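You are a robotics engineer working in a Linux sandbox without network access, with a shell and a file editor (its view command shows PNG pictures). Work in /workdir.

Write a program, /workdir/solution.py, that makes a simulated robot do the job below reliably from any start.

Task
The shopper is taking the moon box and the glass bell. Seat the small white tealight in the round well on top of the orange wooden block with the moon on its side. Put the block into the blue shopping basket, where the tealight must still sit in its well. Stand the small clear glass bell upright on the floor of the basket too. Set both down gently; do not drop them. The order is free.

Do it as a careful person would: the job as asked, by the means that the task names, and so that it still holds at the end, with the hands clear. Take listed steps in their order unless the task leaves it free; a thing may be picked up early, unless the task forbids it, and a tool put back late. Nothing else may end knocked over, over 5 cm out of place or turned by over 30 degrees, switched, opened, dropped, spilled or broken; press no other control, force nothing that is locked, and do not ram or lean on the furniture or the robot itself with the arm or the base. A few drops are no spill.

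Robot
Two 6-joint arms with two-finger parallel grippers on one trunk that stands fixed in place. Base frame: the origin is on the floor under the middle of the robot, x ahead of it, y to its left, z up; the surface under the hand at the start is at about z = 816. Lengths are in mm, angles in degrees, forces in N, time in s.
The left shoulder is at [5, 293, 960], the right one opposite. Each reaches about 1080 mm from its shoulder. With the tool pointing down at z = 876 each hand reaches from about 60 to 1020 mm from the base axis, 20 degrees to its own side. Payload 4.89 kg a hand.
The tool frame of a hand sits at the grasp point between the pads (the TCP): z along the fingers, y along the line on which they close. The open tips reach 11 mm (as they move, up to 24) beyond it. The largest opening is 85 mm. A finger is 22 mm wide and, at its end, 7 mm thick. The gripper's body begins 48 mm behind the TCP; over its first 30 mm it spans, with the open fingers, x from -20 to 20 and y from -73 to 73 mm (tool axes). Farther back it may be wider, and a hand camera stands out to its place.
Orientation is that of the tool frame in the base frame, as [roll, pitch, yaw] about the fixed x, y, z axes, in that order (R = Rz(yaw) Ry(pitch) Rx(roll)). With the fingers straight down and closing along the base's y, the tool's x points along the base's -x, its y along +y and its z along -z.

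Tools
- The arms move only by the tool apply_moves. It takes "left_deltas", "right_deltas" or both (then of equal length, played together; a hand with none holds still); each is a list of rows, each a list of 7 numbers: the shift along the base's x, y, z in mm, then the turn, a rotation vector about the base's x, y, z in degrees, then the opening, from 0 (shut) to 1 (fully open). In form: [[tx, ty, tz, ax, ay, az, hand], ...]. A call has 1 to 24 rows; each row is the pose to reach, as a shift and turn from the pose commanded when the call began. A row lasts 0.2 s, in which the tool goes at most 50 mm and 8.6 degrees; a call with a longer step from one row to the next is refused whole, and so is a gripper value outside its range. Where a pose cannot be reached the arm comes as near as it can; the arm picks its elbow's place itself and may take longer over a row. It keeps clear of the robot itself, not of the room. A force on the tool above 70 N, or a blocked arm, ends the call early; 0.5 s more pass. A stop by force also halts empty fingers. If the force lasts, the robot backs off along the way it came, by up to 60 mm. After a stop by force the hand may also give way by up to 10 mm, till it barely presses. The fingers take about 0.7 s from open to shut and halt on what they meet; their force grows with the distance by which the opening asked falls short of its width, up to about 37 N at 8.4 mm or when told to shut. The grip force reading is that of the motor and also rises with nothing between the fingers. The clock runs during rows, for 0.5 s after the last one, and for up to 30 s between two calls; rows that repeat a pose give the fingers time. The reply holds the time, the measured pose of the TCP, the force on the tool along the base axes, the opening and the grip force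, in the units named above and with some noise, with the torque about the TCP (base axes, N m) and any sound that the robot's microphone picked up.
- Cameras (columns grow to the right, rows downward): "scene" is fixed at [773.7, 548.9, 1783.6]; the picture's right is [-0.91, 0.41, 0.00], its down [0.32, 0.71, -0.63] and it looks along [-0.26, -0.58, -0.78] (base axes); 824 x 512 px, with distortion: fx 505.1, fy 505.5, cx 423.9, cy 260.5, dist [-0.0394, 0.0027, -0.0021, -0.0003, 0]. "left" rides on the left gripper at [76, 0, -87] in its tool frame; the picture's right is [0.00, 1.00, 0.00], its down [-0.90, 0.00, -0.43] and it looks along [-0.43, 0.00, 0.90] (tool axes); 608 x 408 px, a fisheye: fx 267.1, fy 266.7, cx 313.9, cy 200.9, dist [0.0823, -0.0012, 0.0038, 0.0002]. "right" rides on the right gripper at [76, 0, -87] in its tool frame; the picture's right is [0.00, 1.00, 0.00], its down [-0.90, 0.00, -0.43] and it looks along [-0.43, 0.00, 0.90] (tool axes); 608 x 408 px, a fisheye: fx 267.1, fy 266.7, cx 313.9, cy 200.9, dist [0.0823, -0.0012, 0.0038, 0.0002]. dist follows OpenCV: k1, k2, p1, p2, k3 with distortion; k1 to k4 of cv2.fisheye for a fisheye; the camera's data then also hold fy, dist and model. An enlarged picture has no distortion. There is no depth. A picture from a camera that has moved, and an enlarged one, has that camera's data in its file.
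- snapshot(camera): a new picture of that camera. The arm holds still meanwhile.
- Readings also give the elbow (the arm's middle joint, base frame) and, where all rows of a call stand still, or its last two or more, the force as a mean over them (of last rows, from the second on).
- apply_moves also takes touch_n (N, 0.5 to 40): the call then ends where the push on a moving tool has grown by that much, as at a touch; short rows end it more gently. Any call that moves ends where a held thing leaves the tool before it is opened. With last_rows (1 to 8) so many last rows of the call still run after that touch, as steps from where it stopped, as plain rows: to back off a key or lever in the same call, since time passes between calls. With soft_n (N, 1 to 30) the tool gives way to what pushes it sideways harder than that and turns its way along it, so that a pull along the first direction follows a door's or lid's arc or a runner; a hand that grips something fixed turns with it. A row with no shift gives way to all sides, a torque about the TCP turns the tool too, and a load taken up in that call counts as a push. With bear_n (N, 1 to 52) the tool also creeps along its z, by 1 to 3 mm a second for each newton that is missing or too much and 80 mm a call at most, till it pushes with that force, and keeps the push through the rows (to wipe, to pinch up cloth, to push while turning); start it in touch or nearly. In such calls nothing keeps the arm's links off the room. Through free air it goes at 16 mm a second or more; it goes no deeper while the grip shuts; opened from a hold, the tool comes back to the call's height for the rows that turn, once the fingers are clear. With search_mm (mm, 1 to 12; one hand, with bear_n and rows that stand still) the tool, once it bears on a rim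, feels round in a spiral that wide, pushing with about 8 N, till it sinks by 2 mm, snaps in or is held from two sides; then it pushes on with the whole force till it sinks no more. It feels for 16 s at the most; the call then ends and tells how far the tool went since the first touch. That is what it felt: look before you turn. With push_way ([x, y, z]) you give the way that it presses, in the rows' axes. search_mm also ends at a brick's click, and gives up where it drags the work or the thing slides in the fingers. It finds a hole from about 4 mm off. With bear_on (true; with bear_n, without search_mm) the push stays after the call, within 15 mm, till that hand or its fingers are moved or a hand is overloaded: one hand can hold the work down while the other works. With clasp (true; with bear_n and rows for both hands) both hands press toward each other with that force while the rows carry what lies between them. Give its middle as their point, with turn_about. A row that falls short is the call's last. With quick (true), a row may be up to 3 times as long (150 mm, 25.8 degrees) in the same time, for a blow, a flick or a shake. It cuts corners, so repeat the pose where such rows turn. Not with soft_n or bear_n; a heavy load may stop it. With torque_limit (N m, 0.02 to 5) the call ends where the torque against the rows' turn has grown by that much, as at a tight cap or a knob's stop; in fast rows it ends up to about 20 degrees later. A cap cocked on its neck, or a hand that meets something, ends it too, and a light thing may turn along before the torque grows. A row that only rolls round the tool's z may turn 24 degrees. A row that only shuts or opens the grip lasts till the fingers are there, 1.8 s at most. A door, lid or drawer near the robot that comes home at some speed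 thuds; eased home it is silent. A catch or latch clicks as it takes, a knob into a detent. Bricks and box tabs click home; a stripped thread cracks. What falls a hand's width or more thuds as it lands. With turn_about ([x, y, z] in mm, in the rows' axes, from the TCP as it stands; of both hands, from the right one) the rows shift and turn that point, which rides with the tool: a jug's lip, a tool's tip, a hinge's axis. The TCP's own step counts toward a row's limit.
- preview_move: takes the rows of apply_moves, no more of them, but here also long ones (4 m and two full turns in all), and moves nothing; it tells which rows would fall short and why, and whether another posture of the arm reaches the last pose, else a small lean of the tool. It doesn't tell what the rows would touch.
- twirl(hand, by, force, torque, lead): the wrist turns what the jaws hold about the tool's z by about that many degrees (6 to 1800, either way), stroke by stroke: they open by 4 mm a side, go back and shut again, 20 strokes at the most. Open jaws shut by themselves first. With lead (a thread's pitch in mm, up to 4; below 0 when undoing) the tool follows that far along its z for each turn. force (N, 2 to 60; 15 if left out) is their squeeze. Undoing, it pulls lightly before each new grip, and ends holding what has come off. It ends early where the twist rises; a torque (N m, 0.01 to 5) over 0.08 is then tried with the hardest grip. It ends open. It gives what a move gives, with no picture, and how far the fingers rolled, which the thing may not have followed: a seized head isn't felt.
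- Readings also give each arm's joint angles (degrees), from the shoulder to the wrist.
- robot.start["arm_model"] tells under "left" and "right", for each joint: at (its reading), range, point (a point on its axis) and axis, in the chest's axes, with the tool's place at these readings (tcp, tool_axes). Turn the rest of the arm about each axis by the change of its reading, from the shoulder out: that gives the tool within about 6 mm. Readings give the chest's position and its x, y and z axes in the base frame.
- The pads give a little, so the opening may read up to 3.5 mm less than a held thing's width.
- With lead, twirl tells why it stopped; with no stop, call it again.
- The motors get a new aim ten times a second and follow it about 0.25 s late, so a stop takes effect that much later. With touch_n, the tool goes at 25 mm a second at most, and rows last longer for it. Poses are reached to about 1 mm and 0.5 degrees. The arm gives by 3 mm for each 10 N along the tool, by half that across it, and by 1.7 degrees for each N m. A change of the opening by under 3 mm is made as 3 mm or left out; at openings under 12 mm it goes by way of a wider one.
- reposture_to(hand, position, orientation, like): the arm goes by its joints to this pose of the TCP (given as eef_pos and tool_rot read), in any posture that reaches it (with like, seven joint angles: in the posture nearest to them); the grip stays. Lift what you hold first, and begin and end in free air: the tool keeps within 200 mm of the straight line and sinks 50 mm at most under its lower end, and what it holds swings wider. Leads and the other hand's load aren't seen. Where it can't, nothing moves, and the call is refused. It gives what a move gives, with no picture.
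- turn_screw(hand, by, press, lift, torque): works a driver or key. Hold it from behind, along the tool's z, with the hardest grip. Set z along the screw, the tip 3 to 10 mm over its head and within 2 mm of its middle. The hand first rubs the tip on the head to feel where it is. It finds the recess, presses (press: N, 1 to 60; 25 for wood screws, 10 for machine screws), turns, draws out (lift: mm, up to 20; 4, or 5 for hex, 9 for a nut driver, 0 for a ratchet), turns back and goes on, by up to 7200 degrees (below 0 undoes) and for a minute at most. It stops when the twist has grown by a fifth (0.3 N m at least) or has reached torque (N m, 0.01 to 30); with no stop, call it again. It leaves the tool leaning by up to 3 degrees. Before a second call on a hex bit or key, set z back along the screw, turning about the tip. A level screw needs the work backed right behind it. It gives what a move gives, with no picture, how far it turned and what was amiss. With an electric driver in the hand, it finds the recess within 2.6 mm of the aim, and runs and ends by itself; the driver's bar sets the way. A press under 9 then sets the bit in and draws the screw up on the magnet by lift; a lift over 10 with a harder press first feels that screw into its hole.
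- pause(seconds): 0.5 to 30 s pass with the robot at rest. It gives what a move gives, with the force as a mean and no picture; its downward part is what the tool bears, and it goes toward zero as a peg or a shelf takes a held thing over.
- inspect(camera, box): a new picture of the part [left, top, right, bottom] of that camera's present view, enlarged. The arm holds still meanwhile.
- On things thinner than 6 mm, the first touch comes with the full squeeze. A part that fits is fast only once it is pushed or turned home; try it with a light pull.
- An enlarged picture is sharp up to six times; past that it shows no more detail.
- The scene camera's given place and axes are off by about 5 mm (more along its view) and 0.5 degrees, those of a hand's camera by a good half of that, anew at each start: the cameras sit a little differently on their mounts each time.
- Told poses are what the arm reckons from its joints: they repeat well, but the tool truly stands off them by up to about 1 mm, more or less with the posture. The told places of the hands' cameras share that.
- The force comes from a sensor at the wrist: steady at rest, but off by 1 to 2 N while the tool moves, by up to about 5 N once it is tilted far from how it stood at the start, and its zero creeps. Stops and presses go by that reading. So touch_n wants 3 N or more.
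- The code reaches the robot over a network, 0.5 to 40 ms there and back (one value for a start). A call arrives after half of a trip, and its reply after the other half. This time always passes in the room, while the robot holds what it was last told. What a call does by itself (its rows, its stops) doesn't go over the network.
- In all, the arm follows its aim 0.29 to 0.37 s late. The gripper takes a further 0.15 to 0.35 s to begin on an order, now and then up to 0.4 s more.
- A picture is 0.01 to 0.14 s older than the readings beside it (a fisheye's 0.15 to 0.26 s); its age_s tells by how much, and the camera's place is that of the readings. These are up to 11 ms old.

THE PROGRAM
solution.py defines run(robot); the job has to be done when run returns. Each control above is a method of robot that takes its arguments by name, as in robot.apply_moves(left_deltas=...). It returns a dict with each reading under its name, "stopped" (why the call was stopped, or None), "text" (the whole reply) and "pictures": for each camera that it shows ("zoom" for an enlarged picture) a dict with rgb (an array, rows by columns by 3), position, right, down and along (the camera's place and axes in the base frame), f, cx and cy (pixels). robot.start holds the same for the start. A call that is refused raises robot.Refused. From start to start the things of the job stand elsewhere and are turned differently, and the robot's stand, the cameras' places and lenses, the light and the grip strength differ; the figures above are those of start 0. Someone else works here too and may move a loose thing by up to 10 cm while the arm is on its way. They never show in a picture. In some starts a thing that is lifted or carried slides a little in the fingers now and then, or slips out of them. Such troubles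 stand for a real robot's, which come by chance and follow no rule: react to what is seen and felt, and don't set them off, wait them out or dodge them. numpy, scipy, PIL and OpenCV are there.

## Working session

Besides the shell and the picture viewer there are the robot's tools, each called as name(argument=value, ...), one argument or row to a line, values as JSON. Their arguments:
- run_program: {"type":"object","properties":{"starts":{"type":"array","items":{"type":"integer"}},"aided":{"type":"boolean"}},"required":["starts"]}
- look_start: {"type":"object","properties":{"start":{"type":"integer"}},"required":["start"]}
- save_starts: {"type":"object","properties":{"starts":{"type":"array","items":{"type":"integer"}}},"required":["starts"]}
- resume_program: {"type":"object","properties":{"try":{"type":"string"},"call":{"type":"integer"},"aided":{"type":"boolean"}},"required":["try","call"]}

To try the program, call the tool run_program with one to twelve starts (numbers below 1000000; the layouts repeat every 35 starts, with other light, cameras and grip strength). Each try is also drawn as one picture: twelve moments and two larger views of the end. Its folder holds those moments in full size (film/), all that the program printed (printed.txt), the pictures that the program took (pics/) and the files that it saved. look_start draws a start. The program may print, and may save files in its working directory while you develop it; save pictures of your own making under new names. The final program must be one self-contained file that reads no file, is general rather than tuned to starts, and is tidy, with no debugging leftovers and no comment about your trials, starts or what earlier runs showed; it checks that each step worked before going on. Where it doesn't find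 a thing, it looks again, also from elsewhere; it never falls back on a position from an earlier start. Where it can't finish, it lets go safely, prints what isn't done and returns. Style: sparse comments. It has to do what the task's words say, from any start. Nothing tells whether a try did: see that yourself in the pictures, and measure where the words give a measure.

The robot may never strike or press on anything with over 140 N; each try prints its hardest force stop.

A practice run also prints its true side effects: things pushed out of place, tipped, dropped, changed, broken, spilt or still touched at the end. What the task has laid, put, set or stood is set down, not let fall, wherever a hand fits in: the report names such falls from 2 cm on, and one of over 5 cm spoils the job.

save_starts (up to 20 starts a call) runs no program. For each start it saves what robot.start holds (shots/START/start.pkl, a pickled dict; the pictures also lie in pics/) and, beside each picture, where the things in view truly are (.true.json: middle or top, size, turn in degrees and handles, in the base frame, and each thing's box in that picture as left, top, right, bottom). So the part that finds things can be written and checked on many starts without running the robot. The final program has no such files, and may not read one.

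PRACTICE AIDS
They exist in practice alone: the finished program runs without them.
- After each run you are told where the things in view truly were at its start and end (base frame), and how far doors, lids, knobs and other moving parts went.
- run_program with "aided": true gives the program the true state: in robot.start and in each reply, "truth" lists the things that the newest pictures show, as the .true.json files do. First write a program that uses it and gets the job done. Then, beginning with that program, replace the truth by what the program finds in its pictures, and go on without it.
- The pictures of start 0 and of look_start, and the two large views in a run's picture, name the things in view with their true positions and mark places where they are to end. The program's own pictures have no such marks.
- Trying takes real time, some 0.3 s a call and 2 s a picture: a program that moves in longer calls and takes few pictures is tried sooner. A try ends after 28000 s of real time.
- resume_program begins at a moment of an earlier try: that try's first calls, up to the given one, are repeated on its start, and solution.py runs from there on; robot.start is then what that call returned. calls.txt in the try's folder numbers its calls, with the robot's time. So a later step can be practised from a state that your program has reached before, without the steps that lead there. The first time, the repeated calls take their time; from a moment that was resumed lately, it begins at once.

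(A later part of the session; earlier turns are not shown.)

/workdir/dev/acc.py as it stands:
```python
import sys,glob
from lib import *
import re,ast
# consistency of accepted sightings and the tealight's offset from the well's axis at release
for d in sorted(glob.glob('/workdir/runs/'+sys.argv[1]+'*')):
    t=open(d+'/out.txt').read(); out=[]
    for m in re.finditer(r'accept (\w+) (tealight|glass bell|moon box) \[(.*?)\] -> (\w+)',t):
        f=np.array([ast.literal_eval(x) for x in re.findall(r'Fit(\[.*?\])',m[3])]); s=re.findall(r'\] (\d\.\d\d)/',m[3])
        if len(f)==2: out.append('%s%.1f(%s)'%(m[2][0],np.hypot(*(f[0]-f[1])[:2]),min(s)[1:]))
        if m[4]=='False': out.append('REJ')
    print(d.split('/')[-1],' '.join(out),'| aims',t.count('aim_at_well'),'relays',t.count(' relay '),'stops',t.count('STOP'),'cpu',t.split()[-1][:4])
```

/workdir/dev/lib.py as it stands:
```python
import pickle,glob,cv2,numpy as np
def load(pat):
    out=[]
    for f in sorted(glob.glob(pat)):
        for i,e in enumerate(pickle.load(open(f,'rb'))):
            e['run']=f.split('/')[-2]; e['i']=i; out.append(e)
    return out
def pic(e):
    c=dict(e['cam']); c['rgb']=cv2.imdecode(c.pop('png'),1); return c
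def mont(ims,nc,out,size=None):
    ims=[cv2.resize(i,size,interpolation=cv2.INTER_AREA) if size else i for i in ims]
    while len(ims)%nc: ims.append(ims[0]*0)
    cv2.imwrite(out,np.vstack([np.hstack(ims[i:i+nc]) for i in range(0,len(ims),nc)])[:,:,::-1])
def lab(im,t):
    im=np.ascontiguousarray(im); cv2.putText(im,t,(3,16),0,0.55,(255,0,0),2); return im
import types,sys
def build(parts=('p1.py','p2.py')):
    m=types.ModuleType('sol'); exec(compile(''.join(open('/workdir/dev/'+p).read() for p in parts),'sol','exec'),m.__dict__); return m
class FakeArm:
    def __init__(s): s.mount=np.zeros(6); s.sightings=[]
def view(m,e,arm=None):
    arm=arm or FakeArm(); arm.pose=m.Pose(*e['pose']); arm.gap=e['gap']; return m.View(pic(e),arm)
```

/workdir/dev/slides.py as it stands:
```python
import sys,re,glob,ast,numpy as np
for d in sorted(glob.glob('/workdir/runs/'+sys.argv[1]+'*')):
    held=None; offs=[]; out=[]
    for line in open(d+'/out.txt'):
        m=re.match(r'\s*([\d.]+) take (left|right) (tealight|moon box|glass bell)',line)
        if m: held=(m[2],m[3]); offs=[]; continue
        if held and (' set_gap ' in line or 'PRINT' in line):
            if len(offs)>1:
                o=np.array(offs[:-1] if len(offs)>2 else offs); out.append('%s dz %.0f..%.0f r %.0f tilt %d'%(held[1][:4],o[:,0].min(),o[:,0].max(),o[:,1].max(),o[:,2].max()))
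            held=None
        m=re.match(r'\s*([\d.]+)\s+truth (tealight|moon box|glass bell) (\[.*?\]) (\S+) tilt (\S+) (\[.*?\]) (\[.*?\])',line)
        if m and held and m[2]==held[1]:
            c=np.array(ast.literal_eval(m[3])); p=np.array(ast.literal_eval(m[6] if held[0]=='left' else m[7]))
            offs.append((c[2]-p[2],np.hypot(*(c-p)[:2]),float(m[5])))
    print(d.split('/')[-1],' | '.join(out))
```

run_program(
  starts=[19,22,45,46,47,50,51,52,55,56,58,60],
  aided=true,
)

```text
start 19: the program ran to its end; ended at 246 s after 129 calls; force stops 0; side effects: none; picture: runs/010_start19/film.png
truly, at the start (base frame, mm): tealight middle [886.0, 439.0, 824.0], turned -91.0 degrees; moon box candle well top [751.0, 156.0, 864.0], turned 167.0 degrees; moon box middle [751.0, 156.0, 855.0], turned 172.0 degrees; shopping basket middle [723.0, -298.0, 931.0], turned -45.0 degrees; glass bell middle [606.0, -35.0, 852.0], turned -149.0 degrees; basket top [723.0, -298.0, 820.0], turned -45.0 degrees; shopping basket left handle middle [609.0, -183.0, 1050.0], turned to 90.0 degrees (shut 90.0, open -12.0)
truly, at the end (base frame, mm): tealight middle [771.0, -344.0, 876.0], turned -143.0 degrees; moon box candle well top [770.0, -344.0, 868.0], turned 130.0 degrees; moon box middle [770.0, -344.0, 859.0], turned 135.0 degrees; shopping basket middle [723.0, -298.0, 931.0], turned -45.0 degrees; glass bell middle [660.0, -271.0, 856.0], turned 158.0 degrees; basket top [723.0, -298.0, 820.0], turned -45.0 degrees; shopping basket left handle middle [609.0, -183.0, 1050.0], turned to 90.0 degrees (shut 90.0, open -12.0)
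truly, parts that move: shopping basket left handle turns from 90 (shut) to -12 (open) degrees: 90 at the start, 90 to 90 on the way, 90 at the end; shopping basket right handle turns from 90 (shut) to -12 (open) degrees: 90 at the start, 90 to 90 on the way, 90 at the end; cash box catch turns from 0 (shut) to 90 (open) degrees: 0 at the start, 0 to 0 on the way, 0 at the end; cash box lid turns from 0 (shut) to 100 (open) degrees: -0 at the start, -0 to -0 on the way, -0 at the end; cloth drawer slides from 0 (shut) to 340 (open) mm: 0 at the start, 0 to 0 on the way, 0 at the end; ink pad lid turns from 0 (shut) to 180 (open) degrees: 180 at the start, 180 to 180 on the way, 180 at the end; spray bottle trigger turns from 0 (shut) to 20 (open) degrees: -0 at the start, -0 to -0 on the way, -0 at the end; kitchen scale tare button slides from 0 (shut) to 2 (open) mm: -0 at the start, -0 to -0 on the way, -0 at the end
Done.

start 22: the program ran to its end; ended at 293 s after 152 calls; force stops 0; side effects: none; picture: runs/010_start22/film.png
truly, at the start (base frame, mm): tealight middle [946.0, 409.0, 824.0], turned 171.0 degrees; moon box candle well top [791.0, 243.0, 864.0], turned -33.0 degrees; moon box middle [791.0, 243.0, 855.0], turned -28.0 degrees; shopping basket middle [743.0, -270.0, 931.0], turned -58.0 degrees; glass bell middle [530.0, -74.0, 852.0], turned 50.0 degrees; basket top [743.0, -270.0, 820.0], turned -58.0 degrees; shopping basket left handle middle [659.0, -131.0, 1050.0], turned to 90.0 degrees (shut 90.0, open -12.0)
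truly, at the end (base frame, mm): tealight middle [760.0, -339.0, 876.0], turned 148.0 degrees; moon box candle well top [761.0, -339.0, 868.0], turned -64.0 degrees; moon box middle [761.0, -339.0, 859.0], turned -59.0 degrees; shopping basket middle [743.0, -270.0, 931.0], turned -58.0 degrees; glass bell middle [713.0, -217.0, 856.0], turned -167.0 degrees; basket top [743.0, -270.0, 820.0], turned -58.0 degrees
truly, parts that move: shopping basket left handle turns from 90 (shut) to -12 (open) degrees: 90 at the start, 90 to 90 on the way, 90 at the end; shopping basket right handle turns from 90 (shut) to -12 (open) degrees: 90 at the start, 90 to 90 on the way, 90 at the end; cash box catch turns from 0 (shut) to 90 (open) degrees: 0 at the start, 0 to 0 on the way, 0 at the end; cash box lid turns from 0 (shut) to 100 (open) degrees: -0 at the start, -0 to -0 on the way, -0 at the end; cloth drawer slides from 0 (shut) to 340 (open) mm: 0 at the start, 0 to 0 on the way, 0 at the end; ink pad lid turns from 0 (shut) to 180 (open) degrees: 180 at the start, 180 to 180 on the way, 180 at the end; kitchen scale tare button slides from 0 (shut) to 2 (open) mm: -0 at the start, -0 to -0 on the way, -0 at the end; spray bottle trigger turns from 0 (shut) to 20 (open) degrees: -0 at the start, -0 to -0 on the way, -0 at the end
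Trouble: the moon box is no longer where it was.
Done.

start 45: the program ran to its end; ended at 201 s after 107 calls; force stops 0; side effects: none; picture: runs/010_start45/film.png
truly, at the start (base frame, mm): tealight middle [737.0, 252.0, 824.0], turned -165.0 degrees; moon box candle well top [629.0, 178.0, 864.0], turned -43.0 degrees; moon box middle [629.0, 178.0, 855.0], turned -38.0 degrees; shopping basket middle [706.0, -344.0, 931.0], turned 118.0 degrees; glass bell middle [592.0, 9.0, 852.0], turned -180.0 degrees; basket top [706.0, -344.0, 820.0], turned 118.0 degrees; shopping basket right handle middle [630.0, -201.0, 1050.0], turned to 90.0 degrees (shut 90.0, open -12.0)
truly, at the end (base frame, mm): tealight middle [718.0, -417.0, 876.0], turned 161.0 degrees; moon box candle well top [718.0, -416.0, 868.0], turned -67.0 degrees; moon box middle [718.0, -416.0, 859.0], turned -62.0 degrees; shopping basket middle [706.0, -344.0, 931.0], turned 118.0 degrees; glass bell middle [678.0, -289.0, 856.0], turned -179.0 degrees
truly, parts that move: shopping basket right handle turns from 90 (shut) to -12 (open) degrees: 90 at the start, 90 to 90 on the way, 90 at the end; shopping basket left handle turns from 90 (shut) to -12 (open) degrees: 90 at the start, 90 to 90 on the way, 90 at the end; cash box catch turns from 0 (shut) to 90 (open) degrees: 0 at the start, 0 to 0 on the way, 0 at the end; cash box lid turns from 0 (shut) to 100 (open) degrees: -0 at the start, -0 to -0 on the way, -0 at the end; cloth drawer slides from 0 (shut) to 340 (open) mm: 0 at the start, 0 to 0 on the way, 0 at the end; ink pad lid turns from 0 (shut) to 180 (open) degrees: 180 at the start, 180 to 180 on the way, 180 at the end; spray bottle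 trigger turns from 0 (shut) to 20 (open) degrees: -0 at the start, -0 to -0 on the way, -0 at the end
Done.

start 46: the program ran to its end; ended at 281 s after 146 calls; force stops 0; side effects: none; picture: runs/010_start46/film.png
truly, at the start (base frame, mm): tealight middle [913.0, 426.0, 824.0], turned -128.0 degrees; moon box candle well top [750.0, 183.0, 864.0], turned 96.0 degrees; moon box middle [750.0, 183.0, 855.0], turned 101.0 degrees; shopping basket middle [737.0, -305.0, 931.0], turned 156.0 degrees; glass bell middle [551.0, 77.0, 852.0], turned -161.0 degrees; basket top [737.0, -305.0, 820.0], turned 156.0 degrees; shopping basket right handle middle [588.0, -242.0, 1050.0], turned to 90.0 degrees (shut 90.0, open -12.0); shopping basket left handle middle [885.0, -371.0, 1050.0], turned to 90.0 degrees (shut 90.0, open -12.0)
truly, at the end (base frame, mm): tealight middle [790.0, -359.0, 876.0], turned 168.0 degrees; moon box candle well top [790.0, -358.0, 868.0], turned 61.0 degrees; moon box middle [790.0, -358.0, 859.0], turned 66.0 degrees; shopping basket middle [737.0, -305.0, 931.0], turned 156.0 degrees; glass bell middle [681.0, -282.0, 856.0], turned -131.0 degrees; basket top [737.0, -305.0, 820.0], turned 156.0 degrees; shopping basket right handle middle [588.0, -242.0, 1050.0], turned to 90.0 degrees (shut 90.0, open -12.0)
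truly, parts that move: shopping basket right handle turns from 90 (shut) to -12 (open) degrees: 90 at the start, 90 to 90 on the way, 90 at the end; shopping basket left handle turns from 90 (shut) to -12 (open) degrees: 90 at the start, 90 to 90 on the way, 90 at the end; cash box catch turns from 0 (shut) to 90 (open) degrees: 0 at the start, 0 to 0 on the way, 0 at the end; cash box lid turns from 0 (shut) to 100 (open) degrees: -0 at the start, -0 to -0 on the way, -0 at the end; cloth drawer slides from 0 (shut) to 340 (open) mm: 0 at the start, 0 to 0 on the way, 0 at the end; ink pad lid turns from 0 (shut) to 180 (open) degrees: 180 at the start, 180 to 180 on the way, 180 at the end; spray bottle trigger turns from 0 (shut) to 20 (open) degrees: -0 at the start, -0 to -0 on the way, -0 at the end
Done.

start 47: the program ran to its end; ended at 236 s after 126 calls; force stops 0; side effects: none; picture: runs/010_start47/film.png
truly, at the start (base frame, mm): tealight middle [805.0, 121.0, 824.0], turned -10.0 degrees; moon box candle well top [701.0, 310.0, 864.0], turned -126.0 degrees; moon box middle [701.0, 310.0, 855.0], turned -121.0 degrees; shopping basket middle [758.0, -263.0, 931.0], turned -45.0 degrees; glass bell middle [493.0, 67.0, 852.0], turned -115.0 degrees; basket top [758.0, -263.0, 820.0], turned -45.0 degrees; shopping basket left handle middle [644.0, -148.0, 1050.0], turned to 90.0 degrees (shut 90.0, open -12.0)
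truly, at the end (base frame, mm): tealight middle [805.0, -311.0, 876.0], turned 1.0 degrees; moon box middle [804.0, -312.0, 859.0], turned -135.0 degrees; shopping basket middle [758.0, -263.0, 931.0], turned -45.0 degrees; glass bell middle [712.0, -219.0, 856.0], turned -108.0 degrees; basket top [758.0, -263.0, 820.0], turned -45.0 degrees
truly, parts that move: shopping basket left handle turns from 90 (shut) to -12 (open) degrees: 90 at the start, 90 to 90 on the way, 90 at the end; shopping basket right handle turns from 90 (shut) to -12 (open) degrees: 90 at the start, 90 to 90 on the way, 90 at the end; cash box catch turns from 0 (shut) to 90 (open) degrees: 0 at the start, 0 to 0 on the way, 0 at the end; cash box lid turns from 0 (shut) to 100 (open) degrees: -0 at the start, -0 to -0 on the way, -0 at the end; cloth drawer slides from 0 (shut) to 340 (open) mm: 0 at the start, 0 to 0 on the way, 0 at the end; spray bottle trigger turns from 0 (shut) to 20 (open) degrees: -0 at the start, -0 to -0 on the way, -0 at the end
Done.

start 50: the program ran to its end; ended at 239 s after 129 calls; force stops 0; side effects: none; picture: runs/010_start50/film.png
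truly, at the start (base frame, mm): tealight middle [841.0, 213.0, 824.0], turned -177.0 degrees; moon box candle well top [694.0, 255.0, 864.0], turned 71.0 degrees; moon box middle [694.0, 255.0, 855.0], turned 76.0 degrees; shopping basket middle [738.0, -303.0, 931.0], turned 130.0 degrees; glass bell middle [473.0, 26.0, 852.0], turned 24.0 degrees; basket top [738.0, -303.0, 820.0], turned 130.0 degrees; shopping basket right handle middle [633.0, -180.0, 1050.0], turned to 90.0 degrees (shut 90.0, open -12.0); shopping basket left handle middle [840.0, -428.0, 1050.0], turned to 90.0 degrees (shut 90.0, open -12.0)
truly, at the end (base frame, mm): tealight middle [776.0, -358.0, 876.0], turned 152.0 degrees; moon box candle well top [775.0, -359.0, 868.0], turned 34.0 degrees; moon box middle [775.0, -359.0, 859.0], turned 39.0 degrees; shopping basket middle [738.0, -303.0, 931.0], turned 130.0 degrees; glass bell middle [695.0, -257.0, 856.0], turned 28.0 degrees; basket top [738.0, -303.0, 820.0], turned 130.0 degrees
truly, parts that move: shopping basket right handle turns from 90 (shut) to -12 (open) degrees: 90 at the start, 90 to 90 on the way, 90 at the end; shopping basket left handle turns from 90 (shut) to -12 (open) degrees: 90 at the start, 90 to 90 on the way, 90 at the end; cash box catch turns from 0 (shut) to 90 (open) degrees: 0 at the start, 0 to 0 on the way, 0 at the end; cash box lid turns from 0 (shut) to 100 (open) degrees: -0 at the start, -0 to -0 on the way, -0 at the end; cloth drawer slides from 0 (shut) to 340 (open) mm: 0 at the start, 0 to 0 on the way, 0 at the end; ink pad lid turns from 0 (shut) to 180 (open) degrees: 180 at the start, 180 to 180 on the way, 180 at the end; spray bottle trigger turns from 0 (shut) to 20 (open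) degrees: -0 at the start, -0 to -0 on the way, -0 at the end
Done.

start 51: the program ran to its end; ended at 191 s after 103 calls; force stops 0; side effects: none; picture: runs/010_start51/film.png
truly, at the start (base frame, mm): tealight middle [721.0, 258.0, 824.0], turned 79.0 degrees; moon box candle well top [578.0, 173.0, 864.0], turned -52.0 degrees; moon box middle [578.0, 173.0, 855.0], turned -47.0 degrees; shopping basket middle [699.0, -327.0, 931.0], turned 114.0 degrees; glass bell middle [602.0, 54.0, 852.0], turned 0.0 degrees; basket top [699.0, -327.0, 820.0], turned 114.0 degrees; shopping basket right handle middle [633.0, -180.0, 1050.0], turned to 90.0 degrees (shut 90.0, open -12.0)
truly, at the end (base frame, mm): tealight middle [707.0, -400.0, 876.0], turned 50.0 degrees; moon box candle well top [707.0, -400.0, 868.0], turned -71.0 degrees; moon box middle [707.0, -400.0, 859.0], turned -66.0 degrees; shopping basket middle [699.0, -327.0, 931.0], turned 114.0 degrees; glass bell middle [700.0, -262.0, 856.0], turned -5.0 degrees; basket top [699.0, -327.0, 820.0], turned 114.0 degrees
truly, parts that move: shopping basket right handle turns from 90 (shut) to -12 (open) degrees: 90 at the start, 90 to 90 on the way, 90 at the end; shopping basket left handle turns from 90 (shut) to -12 (open) degrees: 90 at the start, 90 to 90 on the way, 90 at the end; cash box catch turns from 0 (shut) to 90 (open) degrees: 0 at the start, 0 to 0 on the way, 0 at the end; cash box lid turns from 0 (shut) to 100 (open) degrees: -0 at the start, -0 to -0 on the way, -0 at the end; cloth drawer slides from 0 (shut) to 340 (open) mm: 0 at the start, 0 to 0 on the way, 0 at the end; ink pad lid turns from 0 (shut) to 180 (open) degrees: 180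 at the start, 180 to 180 on the way, 180 at the end; spray bottle trigger turns from 0 (shut) to 20 (open) degrees: -0 at the start, -0 to -0 on the way, -0 at the end
Done.

start 52: the program ran to its end; ended at 192 s after 104 calls; force stops 0; side effects: none; picture: runs/010_start52/film.png
truly, at the start (base frame, mm): tealight middle [673.0, 283.0, 824.0], turned 45.0 degrees; moon box candle well top [625.0, 84.0, 864.0], turned 156.0 degrees; moon box middle [625.0, 84.0, 855.0], turned 161.0 degrees; shopping basket middle [613.0, -300.0, 931.0], turned -48.0 degrees; glass bell middle [491.0, -13.0, 852.0], turned -144.0 degrees; basket top [613.0, -300.0, 820.0], turned -48.0 degrees; shopping basket left handle middle [505.0, -180.0, 1050.0], turned to 90.0 degrees (shut 90.0, open -12.0); shopping basket right handle middle [723.0, -420.0, 1050.0], turned to 90.0 degrees (shut 90.0, open -12.0)
truly, at the end (base frame, mm): tealight middle [660.0, -356.0, 876.0], turned -3.0 degrees; moon box candle well top [660.0, -355.0, 868.0], turned 127.0 degrees; moon box middle [660.0, -355.0, 859.0], turned 132.0 degrees; shopping basket middle [613.0, -300.0, 931.0], turned -48.0 degrees; glass bell middle [592.0, -240.0, 856.0], turned -104.0 degrees; shopping basket left handle middle [505.0, -180.0, 1050.0], turned to 90.0 degrees (shut 90.0, open -12.0)
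truly, parts that move: shopping basket left handle turns from 90 (shut) to -12 (open) degrees: 90 at the start, 90 to 90 on the way, 90 at the end; shopping basket right handle turns from 90 (shut) to -12 (open) degrees: 90 at the start, 90 to 90 on the way, 90 at the end; cash box catch turns from 0 (shut) to 90 (open) degrees: 0 at the start, 0 to 0 on the way, 0 at the end; cash box lid turns from 0 (shut) to 100 (open) degrees: -0 at the start, -0 to -0 on the way, -0 at the end; cloth drawer slides from 0 (shut) to 340 (open) mm: 0 at the start, 0 to 0 on the way, 0 at the end; ink pad lid turns from 0 (shut) to 180 (open) degrees: 180 at the start, 180 to 180 on the way, 180 at the end; spray bottle trigger turns from 0 (shut) to 20 (open) degrees: -0 at the start, -0 to -0 on the way, -0 at the end
Done.

start 55: the program ran to its end; ended at 202 s after 113 calls; force stops 0; side effects: none; picture: runs/010_start55/film.png
truly, at the start (base frame, mm): tealight middle [680.0, 141.0, 824.0], turned -19.0 degrees; moon box candle well top [510.0, 76.0, 864.0], turned -124.0 degrees; moon box middle [510.0, 76.0, 855.0], turned -119.0 degrees; shopping basket middle [711.0, -403.0, 931.0], turned 136.0 degrees; glass bell middle [449.0, -129.0, 852.0], turned 126.0 degrees; basket top [711.0, -403.0, 820.0], turned 136.0 degrees; shopping basket right handle middle [595.0, -291.0, 1050.0], turned to 90.0 degrees (shut 90.0, open -12.0)
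truly, at the end (base frame, mm): tealight middle [667.0, -361.0, 876.0], turned -49.0 degrees; moon box candle well top [668.0, -362.0, 868.0], turned -140.0 degrees; moon box middle [668.0, -362.0, 859.0], turned -135.0 degrees; shopping basket middle [711.0, -403.0, 931.0], turned 136.0 degrees; glass bell middle [744.0, -473.0, 856.0], turned 147.0 degrees; shopping basket right handle middle [595.0, -291.0, 1050.0], turned to 90.0 degrees (shut 90.0, open -12.0)
truly, parts that move: shopping basket right handle turns from 90 (shut) to -12 (open) degrees: 90 at the start, 90 to 90 on the way, 90 at the end; shopping basket left handle turns from 90 (shut) to -12 (open) degrees: 90 at the start, 90 to 90 on the way, 90 at the end; cash box catch turns from 0 (shut) to 90 (open) degrees: 0 at the start, 0 to 0 on the way, 0 at the end; cash box lid turns from 0 (shut) to 100 (open) degrees: -0 at the start, -0 to -0 on the way, -0 at the end; cloth drawer slides from 0 (shut) to 340 (open) mm: 0 at the start, 0 to 0 on the way, 0 at the end; ink pad lid turns from 0 (shut) to 180 (open) degrees: 180 at the start, 180 to 180 on the way, 180 at the end; spray bottle trigger turns from 0 (shut) to 20 (open) degrees: -0 at the start, -0 to -0 on the way, -0 at the end
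Trouble: the glass bell is no longer where it was.
Done.

start 56: the program ran to its end; ended at 204 s after 111 calls; force stops 0; side effects: none; picture: runs/010_start56/film.png
truly, at the start (base frame, mm): tealight middle [772.0, 383.0, 824.0], turned 81.0 degrees; moon box candle well top [639.0, 246.0, 864.0], turned -118.0 degrees; moon box middle [639.0, 246.0, 855.0], turned -113.0 degrees; shopping basket middle [723.0, -298.0, 931.0], turned -45.0 degrees; glass bell middle [419.0, -69.0, 852.0], turned -154.0 degrees; basket top [723.0, -298.0, 820.0], turned -45.0 degrees; shopping basket left handle middle [609.0, -183.0, 1050.0], turned to 90.0 degrees (shut 90.0, open -12.0)
truly, at the end (base frame, mm): tealight middle [772.0, -347.0, 876.0], turned 47.0 degrees; moon box middle [771.0, -347.0, 859.0], turned -135.0 degrees; shopping basket middle [723.0, -298.0, 931.0], turned -45.0 degrees; basket top [723.0, -298.0, 820.0], turned -45.0 degrees; shopping basket left handle middle [609.0, -183.0, 1050.0], turned to 90.0 degrees (shut 90.0, open -12.0)
truly, parts that move: shopping basket left handle turns from 90 (shut) to -12 (open) degrees: 90 at the start, 90 to 90 on the way, 90 at the end; shopping basket right handle turns from 90 (shut) to -12 (open) degrees: 90 at the start, 90 to 90 on the way, 90 at the end; cash box catch turns from 0 (shut) to 90 (open) degrees: 0 at the start, 0 to 0 on the way, 0 at the end; cash box lid turns from 0 (shut) to 100 (open) degrees: -0 at the start, -0 to -0 on the way, -0 at the end; cloth drawer slides from 0 (shut) to 340 (open) mm: 0 at the start, 0 to 0 on the way, 0 at the end; ink pad lid turns from 0 (shut) to 180 (open) degrees: 180 at the start, 180 to 180 on the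 way, 180 at the end; spray bottle trigger turns from 0 (shut) to 20 (open) degrees: -0 at the start, -0 to -0 on the way, -0 at the end
Trouble: the glass bell is no longer where it was.
Done.

start 58: the program ran to its end; ended at 191 s after 103 calls; force stops 0; side effects: none; picture: runs/010_start58/film.png
truly, at the start (base frame, mm): tealight middle [919.0, 256.0, 824.0], turned 145.0 degrees; moon box candle well top [593.0, 175.0, 864.0], turned -140.0 degrees; moon box middle [593.0, 175.0, 855.0], turned -135.0 degrees; shopping basket middle [687.0, -351.0, 931.0], turned -58.0 degrees; glass bell middle [450.0, -37.0, 852.0], turned -152.0 degrees; basket top [687.0, -351.0, 820.0], turned -58.0 degrees; shopping basket left handle middle [601.0, -214.0, 1050.0], turned to 90.0 degrees (shut 90.0, open -12.0)
truly, at the end (base frame, mm): tealight middle [725.0, -407.0, 876.0], turned 134.0 degrees; moon box candle well top [724.0, -409.0, 868.0], turned -152.0 degrees; moon box middle [724.0, -409.0, 859.0], turned -147.0 degrees; shopping basket middle [687.0, -351.0, 931.0], turned -58.0 degrees; glass bell middle [639.0, -278.0, 856.0], turned -149.0 degrees; basket top [687.0, -351.0, 820.0], turned -58.0 degrees; shopping basket left handle middle [601.0, -214.0, 1050.0], turned to 90.0 degrees (shut 90.0, open -12.0)
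truly, parts that move: shopping basket left handle turns from 90 (shut) to -12 (open) degrees: 90 at the start, 90 to 90 on the way, 90 at the end; shopping basket right handle turns from 90 (shut) to -12 (open) degrees: 90 at the start, 90 to 90 on the way, 90 at the end; cash box catch turns from 0 (shut) to 90 (open) degrees: 0 at the start, 0 to 0 on the way, 0 at the end; cash box lid turns from 0 (shut) to 100 (open) degrees: -0 at the start, -0 to -0 on the way, -0 at the end; cloth drawer slides from 0 (shut) to 340 (open) mm: 0 at the start, 0 to 0 on the way, 0 at the end; ink pad lid turns from 0 (shut) to 180 (open) degrees: 180 at the start, 180 to 180 on the way, 180 at the end; kitchen scale tare button slides from 0 (shut) to 2 (open) mm: -0 at the start, -0 to -0 on the way, -0 at the end; spray bottle trigger turns from 0 (shut) to 20 (open) degrees: -0 at the start, -0 to -0 on the way, -0 at the end
Done.

start 60: the program ran to its end; ended at 188 s after 103 calls; force stops 0; side effects: none; picture: runs/010_start60/film.png
truly, at the start (base frame, mm): tealight middle [655.0, 39.0, 824.0], turned 144.0 degrees; moon box candle well top [561.0, 153.0, 864.0], turned 164.0 degrees; moon box middle [561.0, 153.0, 855.0], turned 169.0 degrees; shopping basket middle [677.0, -302.0, 931.0], turned -53.0 degrees; glass bell middle [426.0, -105.0, 852.0], turned -108.0 degrees; basket top [677.0, -302.0, 820.0], turned -53.0 degrees; shopping basket left handle middle [580.0, -172.0, 1050.0], turned to 90.0 degrees (shut 90.0, open -12.0)
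truly, at the end (base frame, mm): tealight middle [716.0, -357.0, 876.0], turned 110.0 degrees; moon box candle well top [717.0, -358.0, 868.0], turned 122.0 degrees; moon box middle [717.0, -358.0, 859.0], turned 127.0 degrees; shopping basket middle [677.0, -302.0, 931.0], turned -53.0 degrees; glass bell middle [619.0, -270.0, 856.0], turned 175.0 degrees; basket top [677.0, -302.0, 820.0], turned -53.0 degrees; shopping basket left handle middle [580.0, -172.0, 1050.0], turned to 90.0 degrees (shut 90.0, open -12.0)
truly, parts that move: shopping basket left handle turns from 90 (shut) to -12 (open) degrees: 90 at the start, 90 to 90 on the way, 90 at the end; shopping basket right handle turns from 90 (shut) to -12 (open) degrees: 90 at the start, 90 to 90 on the way, 90 at the end; cash box catch turns from 0 (shut) to 90 (open) degrees: 0 at the start, 0 to 0 on the way, 0 at the end; cash box lid turns from 0 (shut) to 100 (open) degrees: -0 at the start, -0 to -0 on the way, -0 at the end; cloth drawer slides from 0 (shut) to 340 (open) mm: 0 at the start, 0 to 0 on the way, 0 at the end; spray bottle trigger turns from 0 (shut) to 20 (open) degrees: -0 at the start, -0 to -0 on the way, -0 at the end
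Done.
```

```bash
cd /workdir/dev; python3 acc.py 010; python3 slides.py 010; grep "glass bell" ../runs/010_start56/out.txt | tail -3 | cut -c1-160; cp ../solution.py /workdir/dev/sol_010.py
```

```text
010_start19 m0.3(.00) m0.2(.00) t0.9(.00) m0.4(.00) g1.6(.75) | aims 1 relays 1 stops 0 cpu 15.9
010_start22 m0.7(.00) m0.5(.82) m0.4(.00) m0.5(.00) t0.6(.00) m0.2(.93) g2.0(.82) | aims 1 relays 1 stops 0 cpu 25.2
010_start45 t0.8(.00) m0.4(.00) g1.2(.80) | aims 1 relays 0 stops 0 cpu 16.0
010_start46 m0.9(.00) m0.1(.00) t0.8(.00) m0.2(.00) g2.6(.82) | aims 1 relays 1 stops 0 cpu 26.4
010_start47 m0.1(.00) m0.3(.00) t0.6(.96) m0.2(.00) g1.8(.87) | aims 1 relays 1 stops 0 cpu 16.1
010_start50 m0.1(.00) m0.2(.00) t0.2(.97) m0.2(.00) g1.5(.87) | aims 1 relays 1 stops 0 cpu 15.2
010_start51 t1.0(.00) m0.2(.00) g1.6(.90) | aims 1 relays 0 stops 0 cpu 15.8
010_start52 t1.0(.00) m0.2(.00) g1.7(.89) | aims 1 relays 0 stops 0 cpu 14.2
010_start55 t1.0(.00) m0.5(.00) g1.5(.82) g2.0(.68) | aims 1 relays 0 stops 0 cpu 16.1
010_start56 t0.8(.00) m0.3(.00) g1.9(.82) g2.0(.82) | aims 1 relays 0 stops 0 cpu 15.4
010_start58 t1.0(.00) m0.8(.00) g1.3(.90) | aims 1 relays 0 stops 0 cpu 15.8
010_start60 t1.6(.95) m0.4(.00) g1.1(.86) | aims 1 relays 0 stops 0 cpu 15.6
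010_start19 moon dz -22..-22 r 1 tilt 0 | teal dz -27..-26 r 1 tilt 1 | moon dz -22..-21 r 1 tilt 0 | glas dz -30..-29 r 1 tilt 0
010_start22 moon dz -21..-20 r 2 tilt 1 | teal dz -27..-26 r 1 tilt 1 | moon dz -21..-21 r 1 tilt 0 | glas dz -29..-28 r 1 tilt 0
010_start45 teal dz -27..-26 r 1 tilt 0 | moon dz -21..-20 r 1 tilt 0 | glas dz -28..-28 r 1 tilt 0
010_start46 moon dz -22..-21 r 1 tilt 1 | teal dz -26..-26 r 1 tilt 0 | moon dz -21..-20 r 2 tilt 1 | glas dz -29..-28 r 1 tilt 0
010_start47 moon dz -21..-21 r 1 tilt 1 | teal dz -27..-26 r 3 tilt 1 | moon dz -22..-21 r 2 tilt 1 | glas dz -28..-28 r 2 tilt 0
010_start50 moon dz -22..-21 r 1 tilt 0 | teal dz -28..-27 r 1 tilt 0 | moon dz -21..-21 r 1 tilt 0 | glas dz -29..-28 r 1 tilt 1
010_start51 teal dz -26..-25 r 1 tilt 0 | moon dz -21..-20 r 1 tilt 1 | glas dz -29..-28 r 1 tilt 0
010_start52 teal dz -27..-26 r 2 tilt 0 | moon dz -22..-21 r 1 tilt 0 | glas dz -29..-28 r 2 tilt 1
010_start55 teal dz -26..-26 r 1 tilt 1 | moon dz -21..-20 r 2 tilt 0 | glas dz -29..-28 r 1 tilt 0
010_start56 teal dz -26..-25 r 2 tilt 1 | moon dz -22..-21 r 1 tilt 0 | glas dz -29..-28 r 1 tilt 1
010_start58 teal dz -27..-26 r 2 tilt 0 | moon dz -22..-21 r 1 tilt 1 | glas dz -28..-28 r 1 tilt 0
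010_start60 teal dz -26..-25 r 1 tilt 1 | moon dz -22..-21 r 1 tilt 0 | glas dz -28..-28 r 1 tilt 0
 190.9   truth glass bell [662.0, -273.0, 856.0] -133.0 tilt 0 [329.8, 450.1, 1279.3] [660.9, -272.4, 885.1]
 198.0 sight right glass bell [661.7, -272.8, 19.2, 820.0] None -> Fit[660.7, -272.3, 19.2, 820.0] 0.87/1.00 
 198.0 stands_in_basket glass bell -> True 
```

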